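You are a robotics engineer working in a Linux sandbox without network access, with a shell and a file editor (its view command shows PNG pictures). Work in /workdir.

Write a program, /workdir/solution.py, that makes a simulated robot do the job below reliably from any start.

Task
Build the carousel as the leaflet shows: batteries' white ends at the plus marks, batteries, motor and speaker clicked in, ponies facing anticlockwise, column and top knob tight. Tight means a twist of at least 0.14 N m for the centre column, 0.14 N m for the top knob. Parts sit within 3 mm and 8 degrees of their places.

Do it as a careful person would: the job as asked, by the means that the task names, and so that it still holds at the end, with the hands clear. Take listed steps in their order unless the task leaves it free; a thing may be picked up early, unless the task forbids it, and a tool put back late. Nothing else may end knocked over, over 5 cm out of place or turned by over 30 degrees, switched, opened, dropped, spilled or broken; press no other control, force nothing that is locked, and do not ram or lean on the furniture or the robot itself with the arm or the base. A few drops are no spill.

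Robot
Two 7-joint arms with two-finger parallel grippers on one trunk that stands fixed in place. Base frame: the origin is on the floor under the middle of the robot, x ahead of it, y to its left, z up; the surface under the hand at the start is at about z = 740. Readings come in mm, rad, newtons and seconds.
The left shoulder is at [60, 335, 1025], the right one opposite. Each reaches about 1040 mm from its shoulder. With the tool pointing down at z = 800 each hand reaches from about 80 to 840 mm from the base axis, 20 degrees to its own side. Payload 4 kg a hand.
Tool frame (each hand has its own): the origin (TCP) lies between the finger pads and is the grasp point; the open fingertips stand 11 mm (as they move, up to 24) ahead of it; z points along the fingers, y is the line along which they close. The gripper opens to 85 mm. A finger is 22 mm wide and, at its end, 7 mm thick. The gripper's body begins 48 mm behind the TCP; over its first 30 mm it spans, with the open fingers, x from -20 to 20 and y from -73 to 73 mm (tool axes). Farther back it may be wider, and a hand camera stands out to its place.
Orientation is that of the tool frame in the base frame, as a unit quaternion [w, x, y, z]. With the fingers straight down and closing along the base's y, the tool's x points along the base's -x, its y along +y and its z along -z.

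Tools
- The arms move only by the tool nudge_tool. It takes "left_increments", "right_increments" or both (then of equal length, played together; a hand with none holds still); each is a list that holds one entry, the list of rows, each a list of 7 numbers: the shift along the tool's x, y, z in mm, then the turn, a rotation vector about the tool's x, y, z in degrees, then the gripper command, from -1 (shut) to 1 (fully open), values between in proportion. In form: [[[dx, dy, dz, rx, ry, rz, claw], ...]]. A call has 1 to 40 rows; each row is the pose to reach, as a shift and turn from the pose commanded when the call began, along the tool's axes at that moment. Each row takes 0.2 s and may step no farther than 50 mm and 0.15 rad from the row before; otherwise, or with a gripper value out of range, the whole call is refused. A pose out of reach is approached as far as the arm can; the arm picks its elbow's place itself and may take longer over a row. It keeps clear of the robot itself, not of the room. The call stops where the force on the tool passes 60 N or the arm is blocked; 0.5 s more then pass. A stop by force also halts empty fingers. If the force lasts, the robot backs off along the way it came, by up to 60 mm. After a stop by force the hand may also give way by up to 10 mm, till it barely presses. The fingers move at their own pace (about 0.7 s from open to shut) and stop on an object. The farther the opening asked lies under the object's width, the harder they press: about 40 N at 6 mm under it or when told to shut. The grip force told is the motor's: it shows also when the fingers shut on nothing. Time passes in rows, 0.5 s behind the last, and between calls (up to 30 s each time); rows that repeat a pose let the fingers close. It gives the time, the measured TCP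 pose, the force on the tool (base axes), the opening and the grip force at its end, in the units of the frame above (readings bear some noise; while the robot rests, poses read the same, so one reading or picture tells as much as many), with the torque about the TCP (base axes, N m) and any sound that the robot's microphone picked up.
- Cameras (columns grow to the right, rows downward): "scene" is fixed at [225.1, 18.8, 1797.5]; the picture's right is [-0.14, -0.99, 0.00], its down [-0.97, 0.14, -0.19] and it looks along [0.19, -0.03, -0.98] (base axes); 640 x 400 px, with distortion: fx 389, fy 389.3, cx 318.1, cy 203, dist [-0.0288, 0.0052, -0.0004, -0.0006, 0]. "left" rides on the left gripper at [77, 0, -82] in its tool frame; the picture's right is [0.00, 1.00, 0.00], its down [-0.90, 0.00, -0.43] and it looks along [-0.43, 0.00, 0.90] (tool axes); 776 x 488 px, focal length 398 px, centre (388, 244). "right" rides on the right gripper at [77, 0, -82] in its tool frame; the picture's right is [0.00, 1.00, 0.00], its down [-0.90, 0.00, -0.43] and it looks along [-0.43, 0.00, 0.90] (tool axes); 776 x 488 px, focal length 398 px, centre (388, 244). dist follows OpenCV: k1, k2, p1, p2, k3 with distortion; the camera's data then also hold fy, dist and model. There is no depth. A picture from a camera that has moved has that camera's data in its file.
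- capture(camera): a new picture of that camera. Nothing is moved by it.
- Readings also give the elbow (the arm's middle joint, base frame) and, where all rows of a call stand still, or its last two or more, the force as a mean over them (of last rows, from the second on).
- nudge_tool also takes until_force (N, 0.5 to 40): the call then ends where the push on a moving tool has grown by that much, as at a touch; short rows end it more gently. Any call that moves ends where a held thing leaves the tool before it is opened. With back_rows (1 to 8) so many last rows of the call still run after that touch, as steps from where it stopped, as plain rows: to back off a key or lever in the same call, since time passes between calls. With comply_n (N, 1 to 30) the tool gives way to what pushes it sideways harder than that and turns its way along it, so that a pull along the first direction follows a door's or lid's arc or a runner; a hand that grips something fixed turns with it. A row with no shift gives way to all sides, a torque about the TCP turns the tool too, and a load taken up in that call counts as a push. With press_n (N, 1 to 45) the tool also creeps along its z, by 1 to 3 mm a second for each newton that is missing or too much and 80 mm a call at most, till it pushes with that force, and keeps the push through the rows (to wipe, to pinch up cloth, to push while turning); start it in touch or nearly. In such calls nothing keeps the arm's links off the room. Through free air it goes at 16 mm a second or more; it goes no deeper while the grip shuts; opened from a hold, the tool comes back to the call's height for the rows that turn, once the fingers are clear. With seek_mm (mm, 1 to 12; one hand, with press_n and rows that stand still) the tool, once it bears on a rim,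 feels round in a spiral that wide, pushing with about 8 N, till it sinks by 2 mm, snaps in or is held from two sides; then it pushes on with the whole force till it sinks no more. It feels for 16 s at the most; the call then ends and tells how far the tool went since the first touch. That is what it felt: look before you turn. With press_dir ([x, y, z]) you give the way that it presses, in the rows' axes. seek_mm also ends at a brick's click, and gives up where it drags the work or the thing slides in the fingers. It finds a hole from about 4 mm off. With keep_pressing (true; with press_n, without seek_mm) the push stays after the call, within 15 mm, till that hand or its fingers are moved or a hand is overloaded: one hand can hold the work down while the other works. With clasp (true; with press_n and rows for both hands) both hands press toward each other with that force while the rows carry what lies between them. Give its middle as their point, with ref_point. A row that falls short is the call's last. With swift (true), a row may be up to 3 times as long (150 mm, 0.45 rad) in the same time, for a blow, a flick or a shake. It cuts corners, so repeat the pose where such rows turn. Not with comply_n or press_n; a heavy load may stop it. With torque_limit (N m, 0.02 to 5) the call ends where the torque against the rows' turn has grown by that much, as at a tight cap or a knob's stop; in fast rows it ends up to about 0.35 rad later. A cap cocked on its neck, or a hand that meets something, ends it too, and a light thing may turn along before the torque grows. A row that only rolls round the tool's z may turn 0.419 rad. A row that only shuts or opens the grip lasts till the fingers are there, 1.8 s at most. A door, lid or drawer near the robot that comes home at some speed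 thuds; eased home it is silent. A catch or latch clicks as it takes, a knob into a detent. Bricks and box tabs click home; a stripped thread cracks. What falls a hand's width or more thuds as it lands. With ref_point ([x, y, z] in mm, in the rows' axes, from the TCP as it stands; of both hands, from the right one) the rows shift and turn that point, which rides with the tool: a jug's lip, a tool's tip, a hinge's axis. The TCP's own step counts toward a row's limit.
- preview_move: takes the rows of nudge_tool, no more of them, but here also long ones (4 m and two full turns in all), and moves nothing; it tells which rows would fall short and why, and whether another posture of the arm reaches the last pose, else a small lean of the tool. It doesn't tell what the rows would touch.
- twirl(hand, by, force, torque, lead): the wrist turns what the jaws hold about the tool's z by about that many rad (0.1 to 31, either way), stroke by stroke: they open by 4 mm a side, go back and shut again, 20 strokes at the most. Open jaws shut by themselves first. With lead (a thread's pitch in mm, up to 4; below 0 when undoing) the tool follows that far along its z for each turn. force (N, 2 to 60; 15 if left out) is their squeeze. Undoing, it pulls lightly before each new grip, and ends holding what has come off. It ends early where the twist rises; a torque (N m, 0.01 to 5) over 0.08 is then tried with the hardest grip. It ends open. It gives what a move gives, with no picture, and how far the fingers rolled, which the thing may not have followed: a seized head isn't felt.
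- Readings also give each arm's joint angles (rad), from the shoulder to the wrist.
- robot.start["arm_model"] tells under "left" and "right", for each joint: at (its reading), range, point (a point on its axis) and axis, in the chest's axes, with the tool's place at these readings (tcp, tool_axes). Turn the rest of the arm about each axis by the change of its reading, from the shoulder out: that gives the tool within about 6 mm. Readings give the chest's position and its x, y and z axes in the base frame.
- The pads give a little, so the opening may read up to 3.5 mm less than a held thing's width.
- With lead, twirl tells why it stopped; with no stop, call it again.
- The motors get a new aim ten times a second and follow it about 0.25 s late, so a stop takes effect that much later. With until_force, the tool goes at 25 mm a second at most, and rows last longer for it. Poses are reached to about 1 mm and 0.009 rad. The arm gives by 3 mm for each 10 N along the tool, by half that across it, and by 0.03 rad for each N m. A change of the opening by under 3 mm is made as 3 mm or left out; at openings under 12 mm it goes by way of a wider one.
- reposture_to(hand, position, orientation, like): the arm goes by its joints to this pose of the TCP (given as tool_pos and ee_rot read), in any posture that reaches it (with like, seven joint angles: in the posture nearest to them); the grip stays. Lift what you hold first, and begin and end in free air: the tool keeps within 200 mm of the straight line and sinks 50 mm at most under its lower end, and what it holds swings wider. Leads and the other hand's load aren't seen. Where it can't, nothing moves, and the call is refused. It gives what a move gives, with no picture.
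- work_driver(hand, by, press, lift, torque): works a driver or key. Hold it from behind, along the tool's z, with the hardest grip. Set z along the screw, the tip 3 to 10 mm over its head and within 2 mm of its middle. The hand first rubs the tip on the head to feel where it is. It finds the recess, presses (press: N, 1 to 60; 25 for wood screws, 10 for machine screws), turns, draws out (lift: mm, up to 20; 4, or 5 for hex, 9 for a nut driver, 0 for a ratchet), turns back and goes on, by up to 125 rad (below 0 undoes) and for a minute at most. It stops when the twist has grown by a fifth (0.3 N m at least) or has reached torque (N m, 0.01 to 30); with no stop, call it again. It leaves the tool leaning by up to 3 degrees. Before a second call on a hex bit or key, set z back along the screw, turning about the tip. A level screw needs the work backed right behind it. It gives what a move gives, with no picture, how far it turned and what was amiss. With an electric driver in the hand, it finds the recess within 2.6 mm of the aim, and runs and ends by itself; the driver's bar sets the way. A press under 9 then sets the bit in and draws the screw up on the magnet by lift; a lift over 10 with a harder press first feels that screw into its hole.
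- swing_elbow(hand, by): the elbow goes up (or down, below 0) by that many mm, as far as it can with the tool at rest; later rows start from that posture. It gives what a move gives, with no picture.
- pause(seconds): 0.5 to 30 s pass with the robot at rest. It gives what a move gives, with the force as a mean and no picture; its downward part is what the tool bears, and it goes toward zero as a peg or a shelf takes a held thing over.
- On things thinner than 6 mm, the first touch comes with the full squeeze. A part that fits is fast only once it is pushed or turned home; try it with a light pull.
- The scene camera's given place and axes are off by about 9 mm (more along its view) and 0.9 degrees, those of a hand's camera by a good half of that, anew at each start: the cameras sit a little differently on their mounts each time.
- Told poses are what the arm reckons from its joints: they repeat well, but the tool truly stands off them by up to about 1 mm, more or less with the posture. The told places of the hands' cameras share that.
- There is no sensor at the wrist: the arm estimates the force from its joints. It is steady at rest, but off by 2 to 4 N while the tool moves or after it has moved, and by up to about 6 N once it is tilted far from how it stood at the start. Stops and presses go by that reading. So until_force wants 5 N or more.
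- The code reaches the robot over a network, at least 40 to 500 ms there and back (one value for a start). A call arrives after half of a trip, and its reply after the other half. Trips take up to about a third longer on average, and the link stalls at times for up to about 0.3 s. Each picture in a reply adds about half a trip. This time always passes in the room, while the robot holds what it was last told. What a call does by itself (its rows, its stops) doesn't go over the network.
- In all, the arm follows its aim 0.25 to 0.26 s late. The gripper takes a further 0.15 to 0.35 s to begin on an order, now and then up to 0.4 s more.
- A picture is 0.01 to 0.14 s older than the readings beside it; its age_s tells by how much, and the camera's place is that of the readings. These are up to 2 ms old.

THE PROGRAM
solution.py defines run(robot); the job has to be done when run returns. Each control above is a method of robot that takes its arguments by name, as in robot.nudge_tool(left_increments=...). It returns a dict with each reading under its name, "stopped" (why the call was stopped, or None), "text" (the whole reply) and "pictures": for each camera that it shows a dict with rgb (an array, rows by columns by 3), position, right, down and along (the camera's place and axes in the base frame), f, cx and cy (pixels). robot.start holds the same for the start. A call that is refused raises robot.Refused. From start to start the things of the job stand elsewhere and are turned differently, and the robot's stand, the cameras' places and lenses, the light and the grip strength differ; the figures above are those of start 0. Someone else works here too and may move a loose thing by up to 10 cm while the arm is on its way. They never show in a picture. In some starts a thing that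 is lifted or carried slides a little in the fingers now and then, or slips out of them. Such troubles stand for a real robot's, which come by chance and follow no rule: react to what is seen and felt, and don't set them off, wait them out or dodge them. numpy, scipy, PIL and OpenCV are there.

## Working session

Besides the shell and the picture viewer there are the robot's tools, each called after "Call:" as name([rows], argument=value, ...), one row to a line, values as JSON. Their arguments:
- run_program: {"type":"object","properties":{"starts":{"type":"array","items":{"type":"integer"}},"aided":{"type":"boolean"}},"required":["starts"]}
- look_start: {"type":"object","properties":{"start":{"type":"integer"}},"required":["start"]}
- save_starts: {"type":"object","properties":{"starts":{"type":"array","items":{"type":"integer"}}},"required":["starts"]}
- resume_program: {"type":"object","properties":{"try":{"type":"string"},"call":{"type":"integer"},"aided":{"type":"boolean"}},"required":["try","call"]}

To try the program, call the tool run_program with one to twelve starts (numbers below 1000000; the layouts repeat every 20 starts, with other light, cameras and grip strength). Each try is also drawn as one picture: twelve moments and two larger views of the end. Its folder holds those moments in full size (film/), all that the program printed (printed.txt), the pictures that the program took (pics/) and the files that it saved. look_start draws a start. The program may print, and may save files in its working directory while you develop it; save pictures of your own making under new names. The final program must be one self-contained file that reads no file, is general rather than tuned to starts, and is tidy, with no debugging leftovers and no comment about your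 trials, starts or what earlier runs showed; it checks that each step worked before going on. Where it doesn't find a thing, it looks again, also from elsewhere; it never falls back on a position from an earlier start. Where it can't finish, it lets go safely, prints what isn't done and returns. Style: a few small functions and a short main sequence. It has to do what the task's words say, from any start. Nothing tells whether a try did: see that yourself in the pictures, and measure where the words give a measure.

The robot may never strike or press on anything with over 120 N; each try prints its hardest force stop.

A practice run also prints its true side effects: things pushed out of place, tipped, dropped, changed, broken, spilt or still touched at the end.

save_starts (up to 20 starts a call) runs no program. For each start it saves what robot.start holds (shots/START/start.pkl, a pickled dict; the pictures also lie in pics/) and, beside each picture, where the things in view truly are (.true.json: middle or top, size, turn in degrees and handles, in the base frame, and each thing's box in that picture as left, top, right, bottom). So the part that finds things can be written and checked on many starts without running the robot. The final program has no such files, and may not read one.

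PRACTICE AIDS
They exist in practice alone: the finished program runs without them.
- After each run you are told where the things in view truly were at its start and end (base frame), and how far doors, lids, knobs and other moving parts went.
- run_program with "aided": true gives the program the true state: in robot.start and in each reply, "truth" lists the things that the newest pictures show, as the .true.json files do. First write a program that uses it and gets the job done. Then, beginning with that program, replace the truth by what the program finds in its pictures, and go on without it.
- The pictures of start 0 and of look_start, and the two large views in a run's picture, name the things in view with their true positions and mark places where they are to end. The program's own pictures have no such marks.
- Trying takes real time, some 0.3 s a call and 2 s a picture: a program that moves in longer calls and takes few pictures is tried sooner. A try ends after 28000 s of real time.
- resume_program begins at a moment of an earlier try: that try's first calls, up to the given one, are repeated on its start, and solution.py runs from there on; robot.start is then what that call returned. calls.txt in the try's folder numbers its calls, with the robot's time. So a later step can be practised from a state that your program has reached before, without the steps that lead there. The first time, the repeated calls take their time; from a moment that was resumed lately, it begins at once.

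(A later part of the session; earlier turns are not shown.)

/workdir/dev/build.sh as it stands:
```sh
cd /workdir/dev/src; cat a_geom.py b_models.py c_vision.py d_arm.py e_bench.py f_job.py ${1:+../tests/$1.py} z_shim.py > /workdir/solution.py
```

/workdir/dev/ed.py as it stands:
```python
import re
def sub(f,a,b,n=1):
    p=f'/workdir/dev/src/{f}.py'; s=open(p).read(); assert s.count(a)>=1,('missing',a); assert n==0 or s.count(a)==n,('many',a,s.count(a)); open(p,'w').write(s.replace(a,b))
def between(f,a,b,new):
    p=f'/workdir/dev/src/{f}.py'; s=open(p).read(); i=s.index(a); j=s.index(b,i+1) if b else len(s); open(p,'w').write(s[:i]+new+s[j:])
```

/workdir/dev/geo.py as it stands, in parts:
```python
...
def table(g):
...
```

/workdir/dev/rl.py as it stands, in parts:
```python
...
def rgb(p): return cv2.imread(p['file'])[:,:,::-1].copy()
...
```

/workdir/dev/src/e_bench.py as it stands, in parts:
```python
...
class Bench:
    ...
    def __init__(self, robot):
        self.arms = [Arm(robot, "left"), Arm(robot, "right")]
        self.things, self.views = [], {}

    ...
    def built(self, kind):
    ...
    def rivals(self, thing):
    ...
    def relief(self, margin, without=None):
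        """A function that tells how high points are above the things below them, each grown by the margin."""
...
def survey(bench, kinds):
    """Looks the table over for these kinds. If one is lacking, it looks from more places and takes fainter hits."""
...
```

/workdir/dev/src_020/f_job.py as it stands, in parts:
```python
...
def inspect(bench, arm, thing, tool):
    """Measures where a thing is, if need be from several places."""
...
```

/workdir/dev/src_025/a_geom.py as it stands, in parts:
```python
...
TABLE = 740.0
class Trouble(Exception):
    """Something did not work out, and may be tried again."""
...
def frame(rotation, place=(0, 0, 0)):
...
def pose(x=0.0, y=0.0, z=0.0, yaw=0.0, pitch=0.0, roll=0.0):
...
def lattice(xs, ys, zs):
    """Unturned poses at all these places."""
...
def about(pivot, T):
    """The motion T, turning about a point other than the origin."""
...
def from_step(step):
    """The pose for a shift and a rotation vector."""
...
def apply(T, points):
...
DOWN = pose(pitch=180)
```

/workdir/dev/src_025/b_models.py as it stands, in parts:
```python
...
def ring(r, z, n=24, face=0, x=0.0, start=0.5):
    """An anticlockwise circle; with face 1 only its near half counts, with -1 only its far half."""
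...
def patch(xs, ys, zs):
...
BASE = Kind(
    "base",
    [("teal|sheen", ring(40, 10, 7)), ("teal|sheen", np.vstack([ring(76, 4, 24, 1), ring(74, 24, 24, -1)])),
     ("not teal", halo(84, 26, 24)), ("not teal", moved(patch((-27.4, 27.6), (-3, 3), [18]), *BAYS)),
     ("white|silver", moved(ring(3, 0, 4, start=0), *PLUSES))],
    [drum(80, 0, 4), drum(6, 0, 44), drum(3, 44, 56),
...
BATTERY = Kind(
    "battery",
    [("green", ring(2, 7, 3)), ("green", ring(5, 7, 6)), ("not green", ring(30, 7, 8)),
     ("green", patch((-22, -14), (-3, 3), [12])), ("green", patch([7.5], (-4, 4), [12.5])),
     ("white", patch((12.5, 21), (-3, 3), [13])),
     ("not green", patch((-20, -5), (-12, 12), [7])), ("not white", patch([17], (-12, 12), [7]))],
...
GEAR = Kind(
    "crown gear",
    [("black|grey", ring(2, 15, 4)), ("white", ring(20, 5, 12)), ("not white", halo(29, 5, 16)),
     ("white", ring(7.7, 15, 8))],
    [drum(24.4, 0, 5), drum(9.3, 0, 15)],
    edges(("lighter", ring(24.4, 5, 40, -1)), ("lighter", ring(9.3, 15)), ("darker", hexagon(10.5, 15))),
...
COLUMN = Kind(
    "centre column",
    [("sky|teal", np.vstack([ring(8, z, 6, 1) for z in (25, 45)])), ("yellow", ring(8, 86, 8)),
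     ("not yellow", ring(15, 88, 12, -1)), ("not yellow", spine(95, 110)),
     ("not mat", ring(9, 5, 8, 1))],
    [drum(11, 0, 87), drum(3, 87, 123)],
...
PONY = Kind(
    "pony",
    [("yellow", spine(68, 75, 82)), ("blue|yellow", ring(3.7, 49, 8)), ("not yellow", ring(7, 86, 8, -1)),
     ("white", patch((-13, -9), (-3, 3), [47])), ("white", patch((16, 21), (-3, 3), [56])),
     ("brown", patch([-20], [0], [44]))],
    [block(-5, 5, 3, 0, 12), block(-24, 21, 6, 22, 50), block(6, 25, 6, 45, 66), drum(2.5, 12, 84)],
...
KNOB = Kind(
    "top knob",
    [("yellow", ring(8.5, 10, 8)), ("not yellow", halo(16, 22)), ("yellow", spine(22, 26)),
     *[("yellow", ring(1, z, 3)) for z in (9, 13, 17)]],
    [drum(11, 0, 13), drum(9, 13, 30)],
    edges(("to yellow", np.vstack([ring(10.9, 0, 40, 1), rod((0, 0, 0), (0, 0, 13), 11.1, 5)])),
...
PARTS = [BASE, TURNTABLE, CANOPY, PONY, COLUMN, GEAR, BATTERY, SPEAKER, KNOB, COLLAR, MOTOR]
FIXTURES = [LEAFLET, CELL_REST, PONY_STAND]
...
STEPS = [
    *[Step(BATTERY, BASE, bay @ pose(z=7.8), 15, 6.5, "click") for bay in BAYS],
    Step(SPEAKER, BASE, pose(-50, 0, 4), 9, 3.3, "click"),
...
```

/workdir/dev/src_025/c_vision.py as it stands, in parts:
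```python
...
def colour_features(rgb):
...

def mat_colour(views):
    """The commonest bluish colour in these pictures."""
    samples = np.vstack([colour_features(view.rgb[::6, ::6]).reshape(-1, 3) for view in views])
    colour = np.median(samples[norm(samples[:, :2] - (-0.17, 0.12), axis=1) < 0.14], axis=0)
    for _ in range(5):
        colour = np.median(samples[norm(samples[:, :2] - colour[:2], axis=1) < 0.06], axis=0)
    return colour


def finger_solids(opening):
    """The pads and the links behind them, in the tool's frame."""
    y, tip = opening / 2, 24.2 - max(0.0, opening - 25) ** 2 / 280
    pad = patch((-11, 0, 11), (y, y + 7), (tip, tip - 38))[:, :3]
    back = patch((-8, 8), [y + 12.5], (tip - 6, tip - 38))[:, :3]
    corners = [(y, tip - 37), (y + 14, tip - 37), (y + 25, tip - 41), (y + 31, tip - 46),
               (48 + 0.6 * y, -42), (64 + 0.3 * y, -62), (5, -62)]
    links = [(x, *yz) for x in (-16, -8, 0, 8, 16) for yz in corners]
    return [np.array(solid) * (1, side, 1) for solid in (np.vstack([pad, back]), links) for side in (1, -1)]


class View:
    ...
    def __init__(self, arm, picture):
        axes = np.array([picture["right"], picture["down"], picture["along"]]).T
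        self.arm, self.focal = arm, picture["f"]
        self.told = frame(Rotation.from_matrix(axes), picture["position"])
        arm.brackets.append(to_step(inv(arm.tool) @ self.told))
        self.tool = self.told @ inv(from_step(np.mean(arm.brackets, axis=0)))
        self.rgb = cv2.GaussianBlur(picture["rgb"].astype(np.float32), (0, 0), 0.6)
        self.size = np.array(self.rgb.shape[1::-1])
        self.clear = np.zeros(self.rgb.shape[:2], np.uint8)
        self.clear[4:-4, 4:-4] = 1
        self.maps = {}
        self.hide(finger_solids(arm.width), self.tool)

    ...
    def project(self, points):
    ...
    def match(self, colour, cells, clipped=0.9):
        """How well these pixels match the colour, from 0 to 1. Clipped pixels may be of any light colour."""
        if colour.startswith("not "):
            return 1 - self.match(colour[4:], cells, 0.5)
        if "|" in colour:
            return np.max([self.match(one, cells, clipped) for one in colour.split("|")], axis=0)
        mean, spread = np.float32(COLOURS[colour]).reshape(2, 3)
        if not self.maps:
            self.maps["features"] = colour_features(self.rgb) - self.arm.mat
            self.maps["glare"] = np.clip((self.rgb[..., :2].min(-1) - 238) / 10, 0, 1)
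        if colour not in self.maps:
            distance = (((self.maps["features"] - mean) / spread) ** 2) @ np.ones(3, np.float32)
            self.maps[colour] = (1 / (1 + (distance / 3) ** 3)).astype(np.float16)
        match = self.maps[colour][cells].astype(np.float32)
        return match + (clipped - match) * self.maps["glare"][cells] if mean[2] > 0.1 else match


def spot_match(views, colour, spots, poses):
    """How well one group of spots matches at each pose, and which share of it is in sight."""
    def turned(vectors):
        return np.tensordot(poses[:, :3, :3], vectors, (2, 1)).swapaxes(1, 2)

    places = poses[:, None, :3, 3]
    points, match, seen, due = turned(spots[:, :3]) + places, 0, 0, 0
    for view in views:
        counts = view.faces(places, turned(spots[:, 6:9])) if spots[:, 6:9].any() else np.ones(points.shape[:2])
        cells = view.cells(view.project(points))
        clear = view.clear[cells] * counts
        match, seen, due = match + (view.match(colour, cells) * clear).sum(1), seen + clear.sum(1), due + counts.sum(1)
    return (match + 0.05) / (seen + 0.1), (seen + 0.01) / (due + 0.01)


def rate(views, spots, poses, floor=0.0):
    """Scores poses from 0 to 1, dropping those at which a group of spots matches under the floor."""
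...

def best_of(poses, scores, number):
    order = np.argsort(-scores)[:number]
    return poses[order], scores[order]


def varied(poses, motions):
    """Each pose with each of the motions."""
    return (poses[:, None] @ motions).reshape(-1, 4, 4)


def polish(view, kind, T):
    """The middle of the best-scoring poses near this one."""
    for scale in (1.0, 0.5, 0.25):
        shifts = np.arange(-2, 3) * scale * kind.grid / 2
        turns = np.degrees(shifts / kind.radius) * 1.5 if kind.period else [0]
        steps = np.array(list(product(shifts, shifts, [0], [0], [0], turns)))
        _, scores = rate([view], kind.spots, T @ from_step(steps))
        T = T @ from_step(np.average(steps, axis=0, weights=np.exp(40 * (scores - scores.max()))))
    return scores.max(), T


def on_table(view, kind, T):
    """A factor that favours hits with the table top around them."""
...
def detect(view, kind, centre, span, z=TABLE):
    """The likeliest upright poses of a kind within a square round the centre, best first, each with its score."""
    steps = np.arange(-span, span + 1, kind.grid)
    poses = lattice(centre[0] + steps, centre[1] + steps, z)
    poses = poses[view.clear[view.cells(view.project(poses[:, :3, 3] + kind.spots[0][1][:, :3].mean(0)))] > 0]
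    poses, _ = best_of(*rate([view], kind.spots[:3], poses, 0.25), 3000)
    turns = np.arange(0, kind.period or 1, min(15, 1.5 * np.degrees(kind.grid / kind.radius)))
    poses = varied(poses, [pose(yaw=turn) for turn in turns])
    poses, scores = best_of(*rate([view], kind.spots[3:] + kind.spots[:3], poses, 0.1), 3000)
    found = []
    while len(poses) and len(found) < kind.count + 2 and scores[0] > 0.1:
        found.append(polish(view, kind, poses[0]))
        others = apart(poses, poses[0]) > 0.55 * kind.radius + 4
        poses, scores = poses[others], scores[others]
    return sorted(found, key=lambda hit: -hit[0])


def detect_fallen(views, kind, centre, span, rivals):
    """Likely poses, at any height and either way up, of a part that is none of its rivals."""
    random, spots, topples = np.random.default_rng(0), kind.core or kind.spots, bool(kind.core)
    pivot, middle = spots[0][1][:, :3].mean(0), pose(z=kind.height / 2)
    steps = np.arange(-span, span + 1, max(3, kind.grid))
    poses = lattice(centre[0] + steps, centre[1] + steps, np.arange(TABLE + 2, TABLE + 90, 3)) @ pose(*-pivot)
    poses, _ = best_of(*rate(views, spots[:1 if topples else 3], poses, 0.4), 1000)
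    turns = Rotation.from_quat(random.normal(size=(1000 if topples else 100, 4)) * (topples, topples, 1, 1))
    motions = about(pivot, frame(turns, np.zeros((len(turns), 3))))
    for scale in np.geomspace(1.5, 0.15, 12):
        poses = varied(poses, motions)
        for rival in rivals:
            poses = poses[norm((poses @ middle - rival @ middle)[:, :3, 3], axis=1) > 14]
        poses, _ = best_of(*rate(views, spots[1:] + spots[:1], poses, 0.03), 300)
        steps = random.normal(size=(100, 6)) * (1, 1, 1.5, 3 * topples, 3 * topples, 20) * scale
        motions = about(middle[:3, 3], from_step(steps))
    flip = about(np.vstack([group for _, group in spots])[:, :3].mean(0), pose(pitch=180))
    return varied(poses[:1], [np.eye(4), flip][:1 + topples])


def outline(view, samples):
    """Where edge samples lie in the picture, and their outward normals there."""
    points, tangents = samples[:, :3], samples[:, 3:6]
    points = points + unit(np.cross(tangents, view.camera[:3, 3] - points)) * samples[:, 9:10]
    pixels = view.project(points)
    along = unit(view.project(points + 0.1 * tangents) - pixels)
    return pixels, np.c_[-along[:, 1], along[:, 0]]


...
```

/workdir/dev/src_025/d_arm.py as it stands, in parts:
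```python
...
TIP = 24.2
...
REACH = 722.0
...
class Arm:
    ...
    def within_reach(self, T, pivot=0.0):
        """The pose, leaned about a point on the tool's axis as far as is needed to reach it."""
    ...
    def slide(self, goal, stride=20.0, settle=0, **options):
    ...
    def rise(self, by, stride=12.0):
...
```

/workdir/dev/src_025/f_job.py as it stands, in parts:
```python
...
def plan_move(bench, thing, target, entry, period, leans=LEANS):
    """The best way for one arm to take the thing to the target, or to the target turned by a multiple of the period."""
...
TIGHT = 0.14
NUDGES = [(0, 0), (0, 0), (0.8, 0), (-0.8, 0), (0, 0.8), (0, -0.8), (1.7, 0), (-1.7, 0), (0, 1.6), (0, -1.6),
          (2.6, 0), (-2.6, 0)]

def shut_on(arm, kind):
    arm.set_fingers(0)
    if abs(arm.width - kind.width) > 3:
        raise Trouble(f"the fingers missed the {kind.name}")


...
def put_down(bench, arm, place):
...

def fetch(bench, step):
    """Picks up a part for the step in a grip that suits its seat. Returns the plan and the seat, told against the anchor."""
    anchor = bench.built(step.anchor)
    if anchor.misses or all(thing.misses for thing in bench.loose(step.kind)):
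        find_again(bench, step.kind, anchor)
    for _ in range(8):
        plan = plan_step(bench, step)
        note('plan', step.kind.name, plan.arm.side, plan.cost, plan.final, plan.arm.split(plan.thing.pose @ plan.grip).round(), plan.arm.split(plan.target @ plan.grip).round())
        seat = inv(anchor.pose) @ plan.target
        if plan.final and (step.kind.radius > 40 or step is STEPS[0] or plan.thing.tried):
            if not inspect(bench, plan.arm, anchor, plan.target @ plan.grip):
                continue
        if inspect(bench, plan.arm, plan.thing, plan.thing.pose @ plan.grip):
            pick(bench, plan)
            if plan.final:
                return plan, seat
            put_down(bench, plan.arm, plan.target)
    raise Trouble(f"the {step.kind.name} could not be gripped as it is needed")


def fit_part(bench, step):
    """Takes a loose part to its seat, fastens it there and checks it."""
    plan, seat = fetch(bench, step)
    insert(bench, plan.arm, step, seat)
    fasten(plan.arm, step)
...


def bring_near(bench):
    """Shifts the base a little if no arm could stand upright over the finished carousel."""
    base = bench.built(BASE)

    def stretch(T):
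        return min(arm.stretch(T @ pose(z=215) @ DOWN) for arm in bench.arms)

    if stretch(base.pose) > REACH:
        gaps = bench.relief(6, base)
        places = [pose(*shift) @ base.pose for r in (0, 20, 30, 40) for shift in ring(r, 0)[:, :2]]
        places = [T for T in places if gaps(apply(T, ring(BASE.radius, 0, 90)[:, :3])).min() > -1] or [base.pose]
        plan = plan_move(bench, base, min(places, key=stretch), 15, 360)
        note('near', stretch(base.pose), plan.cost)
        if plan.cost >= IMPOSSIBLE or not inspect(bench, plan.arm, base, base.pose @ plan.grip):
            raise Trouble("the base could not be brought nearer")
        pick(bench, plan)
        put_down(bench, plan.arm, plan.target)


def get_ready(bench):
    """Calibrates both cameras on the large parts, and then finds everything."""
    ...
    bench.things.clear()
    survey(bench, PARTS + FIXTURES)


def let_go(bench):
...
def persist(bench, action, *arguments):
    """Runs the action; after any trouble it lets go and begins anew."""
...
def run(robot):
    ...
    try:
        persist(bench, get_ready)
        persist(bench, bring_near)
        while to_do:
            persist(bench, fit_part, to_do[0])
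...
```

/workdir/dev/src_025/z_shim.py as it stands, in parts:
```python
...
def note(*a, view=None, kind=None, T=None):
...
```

```bash
cd /workdir/dev; cat > /tmp/e4.py <<'EOF'
from ed import *
between('c_vision','def mat_colour','def finger_solids','''def mat_colour(views):
    """The commonest colour in the middle of the table."""
    points, samples = patch(range(440, 720, 16), range(-300, 301, 16), [TABLE])[:, :3], []
    for view in views:
        cells = view.cells(view.project(points))
        samples.extend(view.features[cells][view.clear[cells] > 0])
    samples = np.array(samples)
    alike = norm(samples[::5, None, :2] - samples[:, :2], axis=-1) < 0.06
    return np.median(samples[alike[alike.sum(1).argmax()]], axis=0)


''')
sub('c_vision','''        self.maps = {}
''','')
sub('c_vision','''        self.size = np.array(self.rgb.shape[1::-1])
''','''        self.features = colour_features(self.rgb)
        self.glare = np.clip((self.rgb[..., :2].min(-1) - 238) / 10, 0, 1)
        self.size = np.array(self.rgb.shape[1::-1])
''')
between('c_vision','        if not self.maps:','def spot_match','''        distance = ((self.features[cells] - (self.arm.mat + mean)) / spread) ** 2 @ np.ones(3, np.float32)
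        match = 1 / (1 + (distance / 3) ** 3)
        return match + (clipped - match) * self.glare[cells] if mean[2] > 0.1 else match


''')
between('c_vision','def best_of','def polish','''def varied(poses, motions):
    """Each pose with each of the motions."""
    return (poses[:, None] @ motions).reshape(-1, 4, 4)


def best_of(views, spots, poses, motions, floor, number, wanted=None):
    """The best-scoring variations of the poses, best first, and their scores. They are rated batch by batch."""
    best, top = np.zeros((0, 4, 4)), np.zeros(0)
    for batch in np.array_split(poses, 1 + len(poses) * len(motions) // 20000):
        batch = varied(batch, motions)
        batch, scores = rate(views, spots, batch[wanted(batch)] if wanted else batch, floor)
        order = np.argsort(-np.r_[top, scores])[:number]
        best, top = np.r_[best, batch][order], np.r_[top, scores][order]
    return best, top


''')
between('c_vision','''    steps = np.arange(-span, span + 1, kind.grid)''','    found = []','''    def in_sight(poses):
        return view.clear[view.cells(view.project(poses[:, :3, 3] + kind.spots[0][1][:, :3].mean(0)))] > 0

    steps = np.arange(-span, span + 1, kind.grid)
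    row, across = lattice(centre[0] + steps, centre[1], z), lattice(0, steps, 0)
    poses, _ = best_of([view], kind.spots[:3], row, across, 0.25, 3000, in_sight)
    turns = [pose(yaw=a) for a in np.arange(0, kind.period or 1, min(15, 1.5 * np.degrees(kind.grid / kind.radius)))]
    poses, scores = best_of([view], kind.spots[3:] + kind.spots[:3], poses, turns, 0.1, 3000)
''')
between('c_vision','def detect_fallen','def outline','''def detect_fallen(views, kind, centre, span, rivals):
    """Likely poses, at any height and either way up, of a part that is none of its rivals."""
    def is_new(poses):
        middles = [apply(rival, middle) for rival in rivals] + [np.zeros(3)]
        return norm((poses @ np.r_[middle, 1])[:, None, :3] - middles, axis=-1).min(1) > 14

    random, spots, topples = np.random.default_rng(0), kind.core or kind.spots, bool(kind.core)
    pivot, middle = spots[0][1][:, :3].mean(0), (0, 0, kind.height / 2)
    steps = np.arange(-span, span + 1, max(3, kind.grid))
    row, across = lattice(centre[0] + steps, centre[1], TABLE) @ pose(*-pivot), lattice(0, steps, range(2, 90, 3))
    poses, _ = best_of(views, spots[:1 if topples else 3], row, across, 0.4, 2000)
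    turns = Rotation.from_quat(random.normal(size=(600 if topples else 60, 4)) * (topples, topples, 1, 1))
    motions = about(pivot, frame(turns, np.zeros((len(turns), 3))))
    for scale in np.geomspace(1.5, 0.15, 12):
        poses, _ = best_of(views, spots[1:] + spots[:1], poses, motions, 0.03, 200, is_new)
        motions = about(middle, from_step(random.normal(size=(100, 6)) * (1, 1, 1.5, 3 * topples, 3 * topples, 20) * scale))
    flip = about(np.vstack([group for _, group in spots])[:, :3].mean(0), pose(pitch=180))
    return varied(poses[:1], [np.eye(4), flip][:1 + topples])


''')
sub('b_models','15, 6.5, "click"','15, 5.5, "click"')
between('f_job','NUDGES =','\n\ndef shut_on','''NUDGES = [(0, 0), (-0.7, 0), (0.7, 0), (-1.6, 0), (1.6, 0), (0, 0), (0, 0.8), (0, -0.8), (0, 1.6), (0, -1.6),
          (-2.6, 0), (2.6, 0)]
''')
EOF
PYTHONPATH=. python /tmp/e4.py; sh build.sh; python replay.py 025_start154 | cut -c1-130 | grep -E "MB|built|Trouble|diverged|function calls|fallen|survey"; diff <(grep -E "found|round" /tmp/fake/notes.txt) <(grep -E "found|round" ../runs/025_start154/notes.txt) | head -80; grep -h near ../runs/025*/notes.txt
```

```text
324 Trouble: the arm fell short of its goal.
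diverged (325, 'capture', 'nudge_tool')
         17551661 function calls (17536383 primitive calls) in 54.413 seconds
        2    0.000    0.000   29.033   14.517 sol:948(survey)
        1    0.001    0.001   10.949   10.949 sol:580(detect_fallen)
321.476 MB
2,23c2,23
<   22 found turntable 0.94 [707.54 265.67]
<   22 found canopy 0.89 [ 654.86 -195.55]
<   22 found centre column 0.89 [ 702.19 -337.53]
<   22 found leaflet 0.65 [ 860.7  -168.19]
<   39 found base 0.84 [694.03  53.96]
<   39 found turntable 0.96 [708.68 264.75]
<   39 found canopy 0.88 [ 656.89 -195.92]
<   39 found pony 0.64 [446.62 309.83]
<   39 found pony 0.62 [493.48 324.74]
<   39 found pony 0.62 [466.27 246.5 ]
<   39 found pony 0.60 [513.28 261.84]
<   39 found pony 0.58 [528.86 195.84]
<   39 found pony 0.57 [485.11 185.28]
<   39 found centre column 0.90 [ 703.2  -337.86]
<   39 found crown gear 0.79 [ 606.04 -397.74]
<   39 found battery 0.76 [ 464.5  -232.54]
<   39 found battery 0.69 [ 453.48 -171.25]
<   39 found speaker 0.95 [524.12  53.84]
<   39 found top knob 0.86 [ 539.73 -263.46]
<   39 found collar 0.92 [ 785.53 -330.35]
<   39 found motor 0.69 [428.34 -49.52]
<   39 found leaflet 0.65 [ 863.53 -174.84]
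---
>   22 found turntable 0.94 [707.54 265.68]
>   22 found canopy 0.89 [ 654.85 -195.55]
>   22 found centre column 0.89 [ 702.19 -337.54]
>   22 found leaflet 0.65 [ 860.71 -168.18]
>   39 found base 0.84 [694.03  53.98]
>   39 found turntable 0.96 [708.7  264.75]
>   39 found canopy 0.88 [ 656.9  -195.92]
>   39 found pony 0.64 [446.41 309.78]
>   39 found pony 0.64 [493.49 324.7 ]
>   39 found pony 0.61 [466.38 246.54]
>   39 found pony 0.60 [513.24 261.82]
>   39 found pony 0.58 [533.87 195.87]
>   39 found pony 0.56 [485.13 185.28]
>   39 found centre column 0.90 [ 703.2  -337.87]
>   39 found crown gear 0.79 [ 606.03 -397.74]
>   39 found battery 0.76 [ 464.51 -232.45]
>   39 found battery 0.68 [ 453.51 -171.23]
>   39 found speaker 0.95 [524.06  53.88]
>   39 found top knob 0.86 [ 539.78 -263.46]
>   39 found collar 0.92 [ 785.46 -330.38]
>   39 found motor 0.69 [428.32 -49.49]
>   39 found leaflet 0.65 [ 863.54 -174.86]
25,29c25,33
<   39 found pony stand 0.76 [484.58 254.76]
<  199 round centre column 0.63 [499.67  60.84 740.13] 0.18
<  199 round centre column 0.63 [499.67  60.84 740.13] 0.18
<  199 round centre column 0.63 [499.67  60.84 740.13] 0.18
<  199 round centre column 0.63 [499.67  60.84 740.13] 0.18
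---
>   39 found pony stand 0.76 [484.54 254.71]
>  199 round centre column 0.64 [499.66  60.81 740.1 ] 0.16
>  199 round centre column 0.64 [499.66  60.81 740.1 ] 0.16
>  199 round centre column 0.64 [499.66  60.81 740.1 ] 0.16
>  199 round centre column 0.64 [499.66  60.81 740.1 ] 0.16
>  412 round top knob 0.80 [441.52  40.49 740.25] 0.32
>  412 round top knob 0.80 [441.52  40.49 740.25] 0.32
>  412 round top knob 0.80 [441.52  40.49 740.25] 0.32
>  412 round top knob 0.80 [441.52  40.49 740.25] 0.32
  39 near 734.01 1.08
```

```bash
cd /workdir/dev; cat > /tmp/e5.py <<'EOF'
from ed import *
s=open('/workdir/dev/src/f_job.py').read()
between('f_job','def bring_near','def get_ready','')
sub('f_job','def fetch(bench, step):','''def bring_near(bench):
    """Shifts the base a little if no arm could well stand upright over the finished carousel."""
    def stretch(T):
        return min(arm.stretch(T @ pose(z=215) @ DOWN) for arm in bench.arms)

    base = bench.built(BASE)
    gaps = bench.relief(6, base)
    places = [pose(*shift) @ bench.home for r in (0, 20, 30, 40) for shift in ring(r, 0)[:, :2]]
    places = [T for T in places if gaps(apply(T, ring(BASE.radius, 0, 90)[:, :3])).min() > -1]
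    place = min(places + [base.pose], key=stretch)
    if stretch(base.pose) > max(REACH - 15, stretch(place) + 5):
        plan = plan_move(bench, base, place, 15, 360)
        note('near', stretch(base.pose), stretch(place), plan.cost)
        if plan.cost < 30:
            inspect(bench, plan.arm, base, base.pose @ plan.grip)
            pick(bench, plan)
            put_down(bench, plan.arm, place)


def fetch(bench, step):''')
sub('f_job','''    plan, seat = fetch(bench, step)
''','''    if step.kind in (BATTERY, GEAR):
        bring_near(bench)
    plan, seat = fetch(bench, step)
''')
sub('f_job','''    survey(bench, PARTS + FIXTURES)
''','''    survey(bench, PARTS + FIXTURES)
    bench.home = bench.built(BASE).pose
''')
sub('f_job','''        persist(bench, bring_near)
''','')
sub('e_bench','self.things, self.views = [], {}','self.things, self.views, self.home = [], {}, None')
EOF
PYTHONPATH=. python /tmp/e5.py; cp tests/drop.py tests/old_drop.py; cat > tests/drop.py <<'EOF'


_pick = pick; _dropped = {}; _rng = []
def pick(bench, plan):
    _pick(bench, plan)
    arm, thing = plan.arm, plan.thing; kind = thing.kind
    if not _rng: _rng.append(np.random.default_rng(int(abs(bench.home[1, 3]) * 10)))
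    rng = _rng[0]
    if len(thing.tried) == 1 and _dropped.get(kind, 0) < (3 if kind is PONY else 1) and kind is not BASE:
        _dropped[kind] = _dropped.get(kind, 0) + 1
        arm.rise(rng.uniform(0, 20))
        if kind in (COLUMN, KNOB): arm.slide(arm.within_reach(arm.aim @ about((0, 0, TIP), pose(pitch=15 if kind is COLUMN else 35))))
        arm.load = None; arm.opening = kind.width + 14
        d = rng.normal(size=2) * (8 if kind is PONY else 12)
        arm.slide(arm.within_reach(pose(*d, 15) @ arm.aim), 5)
        thing.pose = pose(*(arm.tool @ arm.hold - thing.pose)[:2, 3]) @ thing.pose
        raise Trouble('test drop of ' + kind.name)
EOF
sh build.sh drop
```

```text
(no output)
```

Call:
run_program(starts=[18,12,15,9], aided=true)

```text
start 18: the program ran to its end; ended at 1240 s after 628 calls; force stops 0; side effects: none; picture: runs/026_start18/film.png
truly, at the start (base frame, mm): carousel base middle [607.0, -37.0, 768.0], turned -87.0 degrees; crown gear middle [471.0, -511.0, 748.0], turned -43.0 degrees; turntable middle [679.0, 168.0, 748.0], turned -170.0 degrees; pony middle [446.0, 266.0, 787.0], turned -103.0 degrees; pony middle [431.0, 202.0, 787.0], turned -103.0 degrees; pony middle [416.0, 138.0, 787.0], turned -103.0 degrees; pony middle [495.0, 255.0, 787.0], turned -103.0 degrees; pony middle [479.0, 191.0, 787.0], turned -103.0 degrees; pony middle [464.0, 126.0, 787.0], turned -103.0 degrees; striped canopy middle [600.0, -283.0, 760.0], turned 7.0 degrees; collar middle [569.0, -437.0, 744.0], turned 70.0 degrees; battery middle [555.0, 103.0, 747.0], turned -142.0 degrees; battery middle [467.0, 59.0, 747.0], turned -94.0 degrees; carousel motor middle [440.0, -74.0, 747.0], turned -125.0 degrees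; speaker middle [420.0, -22.0, 746.0], turned 171.0 degrees; centre column middle [561.0, -396.0, 801.0], turned -79.0 degrees
truly, at the end (base frame, mm): carousel base middle [607.0, -36.0, 768.0], turned -87.0 degrees; turntable middle [607.0, -36.0, 778.0], turned 153.0 degrees; pony middle [446.0, 266.0, 787.0], turned -103.0 degrees; pony middle [431.0, 202.0, 787.0], turned -103.0 degrees; pony middle [416.0, 138.0, 787.0], turned -103.0 degrees; pony middle [495.0, 255.0, 787.0], turned -103.0 degrees; pony middle [479.0, 191.0, 787.0], turned -103.0 degrees; pony middle [464.0, 126.0, 787.0], turned -103.0 degrees; striped canopy middle [600.0, -283.0, 760.0], turned 7.0 degrees; collar middle [569.0, -437.0, 744.0], turned 70.0 degrees; centre column middle [514.0, -392.0, 751.0], turned -89.0 degrees; top knob middle [473.0, -317.0, 755.0], turned 115.0 degrees; green plug middle [577.0, 530.0, 747.0], turned -90.0 degrees; bridge plate middle [547.0, -695.0, 746.0], turned -93.0 degrees; winch case middle [647.0, -690.0, 763.0], turned -88.0 degrees
50 Trouble: test drop of battery.
118 Trouble: test drop of speaker.
158 Trouble: test drop of motor.
210 Trouble: test drop of crown gear.
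249 Trouble: test drop of turntable.
296 Trouble: test drop of centre column.
307 Trouble: the centre column is out of reach.
371 Trouble: the centre column is out of reach.
435 Trouble: the centre column is out of reach.
499 Trouble: the centre column is out of reach.
563 Trouble: the centre column is out of reach.
627 Trouble: the centre column is out of reach.
627 Giving up, as 7 tries did not work. Not done: centre column, pony, pony, pony, pony, pony, pony, canopy, collar, top knob.

start 12: the program ran to its end; ended at 1884 s after 940 calls; force stops 0; side effects: none; picture: runs/026_start12/film.png
truly, at the start (base frame, mm): carousel base middle [519.0, 21.0, 768.0], turned -93.0 degrees; crown gear middle [683.0, -119.0, 748.0], turned -150.0 degrees; turntable middle [609.0, 234.0, 748.0], turned -96.0 degrees; pony middle [418.0, 289.0, 787.0], turned -91.0 degrees; pony middle [417.0, 223.0, 787.0], turned -91.0 degrees; pony middle [416.0, 157.0, 787.0], turned -91.0 degrees; pony middle [468.0, 288.0, 787.0], turned -91.0 degrees; pony middle [467.0, 222.0, 787.0], turned -91.0 degrees; pony middle [466.0, 156.0, 787.0], turned -91.0 degrees; striped canopy middle [541.0, -230.0, 760.0], turned -84.0 degrees; collar middle [627.0, -455.0, 744.0], turned -132.0 degrees; battery middle [395.0, 5.0, 747.0], turned -23.0 degrees; battery middle [525.0, -349.0, 747.0], turned -57.0 degrees; carousel motor middle [344.0, 51.0, 747.0], turned -148.0 degrees; speaker middle [360.0, 161.0, 746.0], turned -77.0 degrees; centre column middle [690.0, -364.0, 801.0], turned -110.0 degrees
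truly, at the end (base frame, mm): carousel base middle [583.0, -54.0, 768.0], turned -93.0 degrees; turntable middle [583.0, -53.0, 778.0], turned -93.0 degrees; pony middle [416.0, 284.0, 787.0], turned -91.0 degrees; pony middle [631.0, -29.0, 816.0], turned 118.0 degrees; pony middle [586.0, 1.0, 816.0], turned 178.0 degrees; pony middle [581.0, -107.0, 816.0], turned -2.0 degrees; pony middle [535.0, -78.0, 816.0], turned -63.0 degrees; pony middle [537.0, -24.0, 816.0], turned -123.0 degrees; striped canopy middle [541.0, -230.0, 760.0], turned -84.0 degrees; collar middle [627.0, -455.0, 744.0], turned -132.0 degrees; centre column middle [583.0, -54.0, 847.0], turned -85.0 degrees; top knob middle [371.0, -224.0, 755.0], turned -52.0 degrees; green plug middle [527.0, 580.0, 747.0], turned -90.0 degrees; bridge plate middle [497.0, -645.0, 746.0], turned -93.0 degrees; winch case middle [597.0, -640.0, 763.0], turned -88.0 degrees; pony stand middle [441.0, 223.0, 747.0], turned -91.0 degrees
51 Trouble: test drop of battery.
113 Trouble: test drop of speaker.
149 Trouble: test drop of motor.
199 Trouble: test drop of crown gear.
247 Trouble: test drop of turntable.
284 Trouble: test drop of centre column.
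359 Trouble: test drop of pony.
368 Trouble: test drop of pony.
377 Trouble: test drop of pony.
414 Trouble: the pony is not where it was.
441 Trouble: the pony is not where it was.
659 Trouble: the pony is out of reach.
706 Trouble: the pony is out of reach.
754 Trouble: the pony is out of reach.
802 Trouble: the pony is out of reach.
850 Trouble: the pony is out of reach.
925 Trouble: the fingers met something beside the pony.
939 Trouble: the pony is not where it was.
939 Giving up, as 7 tries did not work. Not done: pony, canopy, collar, top knob.

start 15: the program ran to its end; ended at 455 s after 192 calls; force stops 0; side effects: none; picture: runs/026_start15/film.png
truly, at the start (base frame, mm): carousel base middle [562.0, 24.0, 768.0], turned -75.0 degrees; crown gear middle [703.0, -225.0, 748.0], turned -73.0 degrees; turntable middle [595.0, 292.0, 748.0], turned -24.0 degrees; pony middle [397.0, 327.0, 787.0], turned -94.0 degrees; pony middle [392.0, 261.0, 787.0], turned -94.0 degrees; pony middle [388.0, 196.0, 787.0], turned -94.0 degrees; pony middle [447.0, 324.0, 787.0], turned -94.0 degrees; pony middle [442.0, 258.0, 787.0], turned -94.0 degrees; pony middle [438.0, 192.0, 787.0], turned -94.0 degrees; striped canopy middle [559.0, -214.0, 760.0], turned 4.0 degrees; collar middle [604.0, -436.0, 744.0], turned 146.0 degrees; battery middle [359.0, 71.0, 747.0], turned -20.0 degrees; battery middle [417.0, -395.0, 747.0], turned 11.0 degrees; carousel motor middle [354.0, -47.0, 747.0], turned -17.0 degrees; speaker middle [431.0, -39.0, 746.0], turned 0.0 degrees; centre column middle [557.0, -372.0, 801.0], turned -110.0 degrees
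truly, at the end (base frame, mm): carousel base middle [562.0, 25.0, 768.0], turned -75.0 degrees; crown gear middle [703.0, -225.0, 748.0], turned -73.0 degrees; turntable middle [595.0, 292.0, 748.0], turned -24.0 degrees; pony middle [397.0, 327.0, 787.0], turned -94.0 degrees; pony middle [392.0, 261.0, 787.0], turned -94.0 degrees; pony middle [388.0, 196.0, 787.0], turned -94.0 degrees; pony middle [447.0, 324.0, 787.0], turned -94.0 degrees; pony middle [442.0, 258.0, 787.0], turned -94.0 degrees; pony middle [438.0, 192.0, 787.0], turned -94.0 degrees; striped canopy middle [559.0, -214.0, 760.0], turned 4.0 degrees; collar middle [604.0, -436.0, 744.0], turned 146.0 degrees; battery middle [462.0, 18.0, 747.0], turned -29.0 degrees; battery middle [551.0, 67.0, 755.0], turned -76.0 degrees; carousel motor middle [354.0, -47.0, 747.0], turned -17.0 degrees; speaker middle [431.0, -39.0, 746.0], turned 0.0 degrees; centre column middle [557.0, -372.0, 801.0], turned -110.0 degrees
51 Trouble: test drop of battery.
101 Trouble: the battery slipped out of the fingers.
117 Trouble: the fingers met something beside the battery.
131 Trouble: the fingers met something beside the battery.
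146 Trouble: the fingers met something beside the battery.
161 Trouble: the fingers met something beside the battery.
175 Trouble: the fingers met something beside the battery.
190 Trouble: the fingers met something beside the battery.
190 Giving up, as 7 tries did not work. Not done: battery, speaker, motor, crown gear, turntable, centre column, pony, pony, pony, pony, pony, pony, canopy, collar, top knob.

start 9: the program ran to its end; ended at 1152 s after 488 calls; force stops 0; side effects: ca motor is still touched; picture: runs/026_start9/film.png
truly, at the start (base frame, mm): carousel base middle [645.0, 156.0, 768.0], turned -84.0 degrees; crown gear middle [411.0, -84.0, 748.0], turned -130.0 degrees; turntable middle [680.0, 360.0, 748.0], turned 12.0 degrees; pony middle [411.0, 415.0, 787.0], turned -96.0 degrees; pony middle [405.0, 349.0, 787.0], turned -96.0 degrees; pony middle [398.0, 284.0, 787.0], turned -96.0 degrees; pony middle [461.0, 410.0, 787.0], turned -96.0 degrees; pony middle [455.0, 345.0, 787.0], turned -96.0 degrees; pony middle [448.0, 279.0, 787.0], turned -96.0 degrees; striped canopy middle [656.0, -68.0, 760.0], turned 79.0 degrees; collar middle [525.0, 85.0, 744.0], turned -58.0 degrees; battery middle [506.0, 146.0, 747.0], turned 149.0 degrees; battery middle [490.0, -199.0, 747.0], turned -25.0 degrees; carousel motor middle [399.0, 81.0, 747.0], turned 23.0 degrees; speaker middle [425.0, 193.0, 746.0], turned 82.0 degrees; centre column middle [589.0, -223.0, 801.0], turned -62.0 degrees
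truly, at the end (base frame, mm): carousel base middle [644.0, 156.0, 768.0], turned -84.0 degrees; crown gear middle [411.0, -84.0, 748.0], turned -130.0 degrees; turntable middle [680.0, 360.0, 748.0], turned 12.0 degrees; pony middle [411.0, 415.0, 787.0], turned -96.0 degrees; pony middle [405.0, 349.0, 787.0], turned -96.0 degrees; pony middle [398.0, 284.0, 787.0], turned -96.0 degrees; pony middle [461.0, 410.0, 787.0], turned -96.0 degrees; pony middle [455.0, 345.0, 787.0], turned -96.0 degrees; pony middle [448.0, 279.0, 787.0], turned -96.0 degrees; striped canopy middle [656.0, -68.0, 760.0], turned 79.0 degrees; collar middle [525.0, 85.0, 744.0], turned -58.0 degrees; battery middle [640.0, 199.0, 755.0], turned -85.0 degrees; battery middle [649.0, 113.0, 755.0], turned -84.0 degrees; carousel motor middle [167.0, 8.0, 59.0], turned -170.0 degrees; speaker middle [595.0, 151.0, 750.0], turned 156.0 degrees; centre column middle [589.0, -223.0, 801.0], turned -62.0 degrees
50 Trouble: test drop of battery.
113 Trouble: test drop of speaker.
161 Trouble: test drop of motor.
172 Trouble: the motor is not where it was.
243 Trouble: the motor is not where it was.
309 Trouble: the motor is not where it was.
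374 Trouble: the motor is not where it was.
423 Trouble: the motor is out of reach.
487 Trouble: the motor is not where it was.
487 Giving up, as 7 tries did not work. Not done: motor, crown gear, turntable, centre column, pony, pony, pony, pony, pony, pony, canopy, collar, top knob.
```

```bash
cd /workdir/runs; uniq 026_start15/notes.txt | sed -n '/ 51 PRINT/,$p' | cut -c1-170 | head -60; echo; uniq 026_start18/notes.txt | sed -n '/296 PRINT/,$p' | cut -c1-170 | head -12; echo;  uniq 026_start12/notes.txt | sed -n '/359 PRINT/,$p' | grep -v "sight turn\|confirm\|push grew" | cut -c1-170 | head -120
```

```text
  51 PRINT Trouble: test drop of battery.
  51 plan battery right 2.01 True [ 416. -395.  767.   -0.   -0.  109.] [550.  66. 775.  -0.   0. -24.]
  54 sight base 0.75 0.80 [ 0.   -0.14  0.    0.    0.   -0.02]
  56 sight battery 0.94 0.80 [ 0.37 -0.79  0.    0.    0.    2.75]
  60 gripped battery 14.00 33.7
  64 hold battery [ 0.12 -0.04 -0.01  0.    0.31 -0.15] 0.70
  64 sight base 0.70 0.51 [-0.18 -0.2   0.    0.    0.    0.08]
  66 insert battery (0, 0) [-0.02  0.01  3.  ] False z 10.81
  67    > heard: snap
  73 sight base 0.76 0.66 [0.12 1.38 0.   0.   0.   0.32]
  73 confirm [ 0.26 -0.28  0.    0.    0.   -0.  ] 0.63
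  73 plan battery left 2.43 True [356.  42. 767.  -0.   0. 115.] [572. -16. 775.  -0.   0.  50.]
  76 sight base 0.76 0.86 [ 0.53  0.44  0.    0.    0.   -0.5 ]
  84 round battery 0.88 [360.56  67.11 740.01] 0.46
  84 plan battery left 2.17 True [361.  67. 767.  -0.   0. 111.] [572. -15. 775.  -0.   0.  49.]
  86 sight base 0.72 0.86 [ 0.13 -0.37  0.    0.    0.    0.  ]
  94 round battery 0.89 [360.2   66.88 739.96] 0.35
  98 gripped battery 14.00 33.6
 101    > stopped in row 5 (left hand): the held thing left the tool; the commanded pose is now the measured one
 101 PRINT Trouble: the battery slipped out of the fingers.
 102 plan battery right 41.61 True [473.  20. 768.   7.  -3.  29.] [569. -16. 776.   2.  -8. -17.]
 106 sight base 0.72 0.78 [-0.32 -0.23  0.    0.    0.    0.49]
 114 round battery 0.72 [464.7   17.61 740.03] 0.80
 117 PRINT Trouble: the fingers met something beside the battery.
 117 plan battery right 42.80 True [464.  16. 768.   4.  -2.  21.] [571. -16. 776.   1.  -4. -17.]
 120 sight base 0.73 0.75 [ 0.08  0.09  0.    0.    0.   -0.05]
 128 round battery 0.78 [462.28  18.67 740.07] 0.34
 131 PRINT Trouble: the fingers met something beside the battery.
 131 plan battery left 37.88 True [461.  17. 768.   4.  -2. 100.] [571. -16. 776.   1.  -4.  50.]
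 135 sight base 0.75 0.88 [ 0.58  0.22  0.    0.    0.   -0.49]
 143 round battery 0.88 [462.65  18.96 739.81] 0.55
 146 PRINT Trouble: the fingers met something beside the battery.
 146 plan battery right 42.80 True [463.  20. 768.  -4.   2.  20.] [574. -15. 776.  -1.   4. -17.]
 150 sight base 0.73 0.75 [-0.62 -0.24  0.    0.    0.    0.53]
 158 round battery 0.77 [462.2   18.65 739.97] 0.45
 161 PRINT Trouble: the fingers met something beside the battery.
 161 plan battery right 39.80 True [461.  17. 768.   4.  -2.  21.] [571. -16. 776.   1.  -4. -17.]
 164 sight base 0.71 0.75 [ 0.16  0.07  0.    0.    0.   -0.17]
 172 round battery 0.78 [462.26  18.72 740.05] 0.70
 175 PRINT Trouble: the fingers met something beside the battery.
 175 plan battery left 39.88 True [461.  16. 768.   7.  -4. 101.] [569. -17. 776.   2.  -8.  50.]
 179 sight base 0.73 0.88 [ 0.76  0.34  0.    0.    0.   -0.46]
 187 round battery 0.85 [462.46  18.98 739.57] 0.02
 190 PRINT Trouble: the fingers met something beside the battery.
 190 PRINT Giving up, as 7 tries did not work. Not done: battery, speaker, motor, crown gear, turntable, centre column, pony, pony, pony, pony, pony, pony, canopy, collar

 296 PRINT Trouble: test drop of centre column.
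 296 plan centre column right 0.00 True [ 581. -386.  826.    0.    0.   -9.] [606. -35. 872.  -0.   0.   4.]
 299 sight turntable 0.78 0.94 [-0.36  0.15  0.    0.    0.    0.98]
 307 round centre column 0.63 [ 576.16 -390.53  750.4 ] 89.95
 307 PRINT Trouble: the centre column is out of reach.
 329 missing ['centre column']
 355 missing ['centre column']
 355 found centre column 0.36 [ 502.8  -394.48]
 355 plan centre column right 0.00 True [ 503. -394.  826.    0.    0.   -7.] [606. -35. 872.  -0.   0.   5.]
 357 sight centre column 0.14 0.09 [ 1.89 -1.25  0.    0.    0.    0.  ]
 357 sight centre column 0.10 0.17 [20.77 -1.76  0.    0.    0.    0.  ]
 357 sight centre column 0.14 0.09 [ 1.89 -1.25  0.    0.    0.    0.  ]

 359 PRINT Trouble: test drop of pony.
 359 plan pony left 2.92 True [422. 290. 837.  -0.   0.  25.] [ 632.  -29.  866.    0.   -0. -106.]
 361 sight pony 0.71 0.70 [ 0.08 -3.01  0.    0.    0.   -2.79]
 365 gripped pony 4.80 34.9
 368 PRINT Trouble: test drop of pony.
 368 plan pony left 2.93 True [467. 221. 837.  -0.   0.  29.] [ 632.  -29.  866.    0.   -0. -106.]
 370 sight pony 0.70 0.69 [-1.64  0.23  0.    0.    0.    2.08]
 374 gripped pony 4.80 34.8
 377 PRINT Trouble: test drop of pony.
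 377 plan pony left 2.94 True [418. 221. 837.  -0.   0.  36.] [ 632.  -29.  866.    0.   -0. -106.]
 379 sight pony 0.74 0.66 [-2.23  0.04  0.    0.    0.   -3.35]
 383 gripped pony 4.80 35.2
 387 hold pony [ 0.81  0.1   0.    0.05 -0.56  1.14] 0.81
 389 insert pony (0, 0) [0.16 0.2  0.51] False z 34.50
 394 plan pony left 0.13 True [477. 293. 837.   0.   0.   6.] [586.   0. 866.   0.  -0. -60.]
 404 round pony 0.70 [468.   226.18 750.78] 35.81
 404 plan pony left 0.13 True [408. 285. 837.   0.   0.   8.] [585.   1. 866.   0.  -0. -60.]
 414 round pony 0.20 [432.44 292.74 758.01] 19.47
 414 PRINT Trouble: the pony is not where it was.
 414 plan pony left 0.13 True [418. 155. 837.  -0.   0.  27.] [585.   1. 866.   0.  -0. -60.]
 416 sight pony 0.67 0.71 [-1.79 -1.13  0.    0.    0.   -0.68]
 420 gripped pony 4.80 35.1
 424 hold pony [ 0.45  0.17  0.01  0.09 -0.85  0.39] 0.91
 426 insert pony (0, 0) [ 0.49 -0.02  0.  ] False z 34.01
 431 plan pony left 0.60 True [466. 248. 837.  -0.   0.  12.] [538. -24. 866.   0.   0.   5.]
 441 round pony 0.34 [466.53 289.55 747.3 ] 7.12
 441 PRINT Trouble: the pony is not where it was.
 441 plan pony left 0.81 True [467. 155. 837.  -0.   0.  27.] [538. -25. 866.   0.   0.   5.]
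 443 sight pony 0.50 0.37 [ 5.94 -0.97  0.    0.    0.    0.72]
 443 sight pony 0.52 0.22 [-126.45    5.84    0.      0.      0.     -1.11]
 443 sight pony 0.10 0.28 [-126.89  -44.7     0.      0.      0.     -0.07]
 445 sight pony 0.54 0.33 [ 7.06 -0.93  0.    0.    0.    2.43]
 445 sight pony 0.62 0.24 [-126.2     5.42    0.      0.      0.     -2.62]
 447 sight pony 0.74 0.44 [ 4.69 -0.83  0.    0.    0.   -1.  ]
 447 sight pony 0.60 0.28 [-127.74    5.98    0.      0.      0.     -2.63]
 447 sight pony 0.15 0.29 [-127.41  -44.71    0.      0.      0.     -0.42]
 447 sight pony 0.32 0.23 [-37.08   0.51   0.     0.     0.   176.07]
 449 sight pony 0.52 0.39 [ 6.06 -1.09  0.    0.    0.    0.4 ]
 449 sight pony 0.14 0.28 [-124.91    6.21    0.      0.      0.     -2.24]
 449 sight pony 0.21 0.23 [-132.51  -50.76    0.      0.      0.    -18.17]
 449 sight pony 0.07 0.20 [-36.1    3.29   0.     0.     0.   161.01]
 457 round pony 0.54 [466.8  157.45 744.29] 7.71
 461 gripped pony 4.80 34.8
 465 hold pony [ 1.47  0.14 -1.68 -0.01 -1.45  2.29] 0.88
 467 insert pony (0, 0) [ 0.92 -1.23  0.03] False z 34.03
 472 plan pony left 19.23 False [466. 183. 835.  16.  -1. -72.] [528. 128. 834. -11. -17.  -8.]
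 480 round pony 0.59 [467.12 238.24 754.84] 74.37
 480 plan pony left 28.78 False [467. 152. 794.  54.  -0. -66.] [527. 127. 834.  -9. -18.  -3.]
 488 round pony 0.62 [466.95 238.4  754.48] 74.62
 492 gripped pony 4.80 34.3
 496 hold pony [-0.62  0.12 -0.   -0.05  0.11  0.53] 0.65
 500 plan pony right 0.00 True [541. 121. 832.  -0.   0.  20.] [536. -78. 866.  -0.   0.  -0.]
 513 round pony 0.73 [537.88 121.64 739.09] 0.14
 517 gripped pony 4.80 34.9
 521 hold pony [-0.93 -0.05 -0.02  0.14 -0.71  1.34] 0.88
 523 insert pony (0, 0) [ 1.06  0.22 -1.29] False z 32.70
 550 found pony 0.61 [468.47 284.28]
 550 missing ['pony']
 576 missing ['pony']
 576 found pony 0.23 [777.37 122.79]
 576 plan pony left 3.69 True [468. 284. 837.   0.   0. -11.] [ 580. -108.  866.   -0.    0.  112.]
 579 sight pony 0.60 0.28 [ 2.92 -0.36  0.    0.    0.    6.72]
 579 sight pony 0.49 0.34 [  6.11 -51.26   0.     0.     0.     7.43]
 581 sight pony 0.45 0.40 [ 4.65 -0.2   0.    0.    0.    7.59]
 581 sight pony 0.13 0.31 [  7.57 -50.86   0.     0.     0.     8.05]
 583 sight pony 0.77 0.39 [2.04 0.13 0.   0.   0.   5.49]
 583 sight pony 0.56 0.37 [  4.9 -50.7   0.    0.    0.    6.2]
 585 sight pony 0.65 0.28 [ 3.23 -0.29  0.    0.    0.    6.15]
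 585 sight pony 0.51 0.32 [  6.01 -51.09   0.     0.     0.     7.39]
 593 round pony 0.61 [467.02 290.05 744.23] 8.24
 597 gripped pony 4.80 35.0
 601 hold pony [-0.11  0.2  -0.01  0.19  0.56 -0.12] 0.85
 603 insert pony (0, 0) [-0.1  -0.2  -1.49] False z 32.51
 608 plan pony left 55.20 False [769. 122. 839.   2. -20.  22.] [424. -33. 834. -18.   8. -70.]
 611 sight pony 0.14 0.20 [ 6.36 12.   -5.    0.    0.   22.21]
 611 sight pony 0.21 0.20 [ 53.72   6.31  -5.     0.     0.   -81.67]
 611 sight pony 0.14 0.20 [ 6.36 12.   -5.    0.    0.   22.21]
 611 sight pony 0.13 0.25 [ 31.99  57.47  -5.     0.     0.   118.08]
 617 sight pony 0.27 0.41 [ 0.68  7.94 -5.    0.    0.   12.44]
 619 sight pony 0.05 0.23 [ 4.22 13.07 -5.    0.    0.   28.16]
 619 sight pony 0.16 0.18 [ 53.01   7.02  -5.     0.     0.   -81.11]
 619 sight pony 0.05 0.23 [ 4.22 13.07 -5.    0.    0.   28.16]
 629 round pony 0.41 [633.49 -31.82 782.41] 20.42
 629 plan pony left 6.48 True [650. -10. 872.  -9.   1.  56.] [623. -79. 868.  -8. -12.   3.]
 640 round pony 0.45 [783.13 123.89 783.06] 48.33
 640 plan pony left 22.65 False [728. 109. 859.   4. -13.  34.] [452. -17. 833.  32. -15. -73.]
 648 round pony 0.58 [632.79 -31.66 781.69] 13.58
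 648 plan pony left 5.05 True [644. -17. 873.  -7.   2.  59.] [625. -81. 867.  -4.  -7.   3.]
 659 round pony 0.54 [779.71 121.95 782.11] 25.02
 659 PRINT Trouble: the pony is out of reach.
 680 missing ['pony']
 706 missing ['pony']
 706 PRINT Trouble: the pony is out of reach.
 728 missing ['pony']
 754 missing ['pony']
 754 PRINT Trouble: the pony is out of reach.
 776 missing ['pony']
 802 missing ['pony']
 802 PRINT Trouble: the pony is out of reach.
 824 missing ['pony']
 850 missing ['pony']
 850 PRINT Trouble: the pony is out of reach.
 872 missing ['pony']
 898 missing ['pony']
 898 found pony 0.25 [ 527.17 -101.86]
 898 plan pony right 37.48 True [ 527. -102.  837.   -0.    0.    3.] [628. -83. 866.  -0.  -0. 123.]
 900 sight pony 0.65 0.40 [-20.5    2.72  -5.     0.     0.    -2.  ]
 900 sight pony 0.48 0.35 [-75.62  40.78  -5.     0.     0.   -54.39]
 900 sight pony 0.12 0.11 [-24.75  46.94  -5.     0.     0.   100.1 ]
 903 sight pony 0.63 0.46 [ -76.83   96.51   -5.     -0.     -0.   -118.69]
 903 plan pony right 46.09 True [573.  13. 832.  -0.  -0.  87.] [628. -83. 866.   0.   0. -27.]
 905 sight pony 0.71 0.44 [-23.76  30.27   0.     0.     0.    -7.08]
 905 sight pony 0.60 0.53 [36.   57.43  0.    0.    0.   50.93]
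 905 plan pony right 59.28 True [537. -44. 833.  -3.  -2.  96.] [629. -84. 867.   3.   3. -72.]
 908 sight pony 0.67 0.49 [ 34.88 107.95   0.     0.     0.   129.39]
 908 plan pony right 1.50 True [ 601. -140.  832.    0.    0. -109.] [628. -83. 866.   0.   0. -57.]
 911 sight pony 0.19 0.50 [-23.22  56.33   0.     0.     0.   -15.91]
 911 sight pony 0.27 0.29 [-25.43  69.     0.     0.     0.    20.89]
 913 sight pony 0.52 0.49 [-17.29  71.39   0.     0.     0.     4.84]
 913 plan pony right 46.63 True [582. -72. 833.   8.  -1.  54.] [630. -85. 867.   6.   5. 108.]
```

```bash
cd /workdir/dev; S=185 python vn.py 026_start15 round
```

```text
(no output)
```

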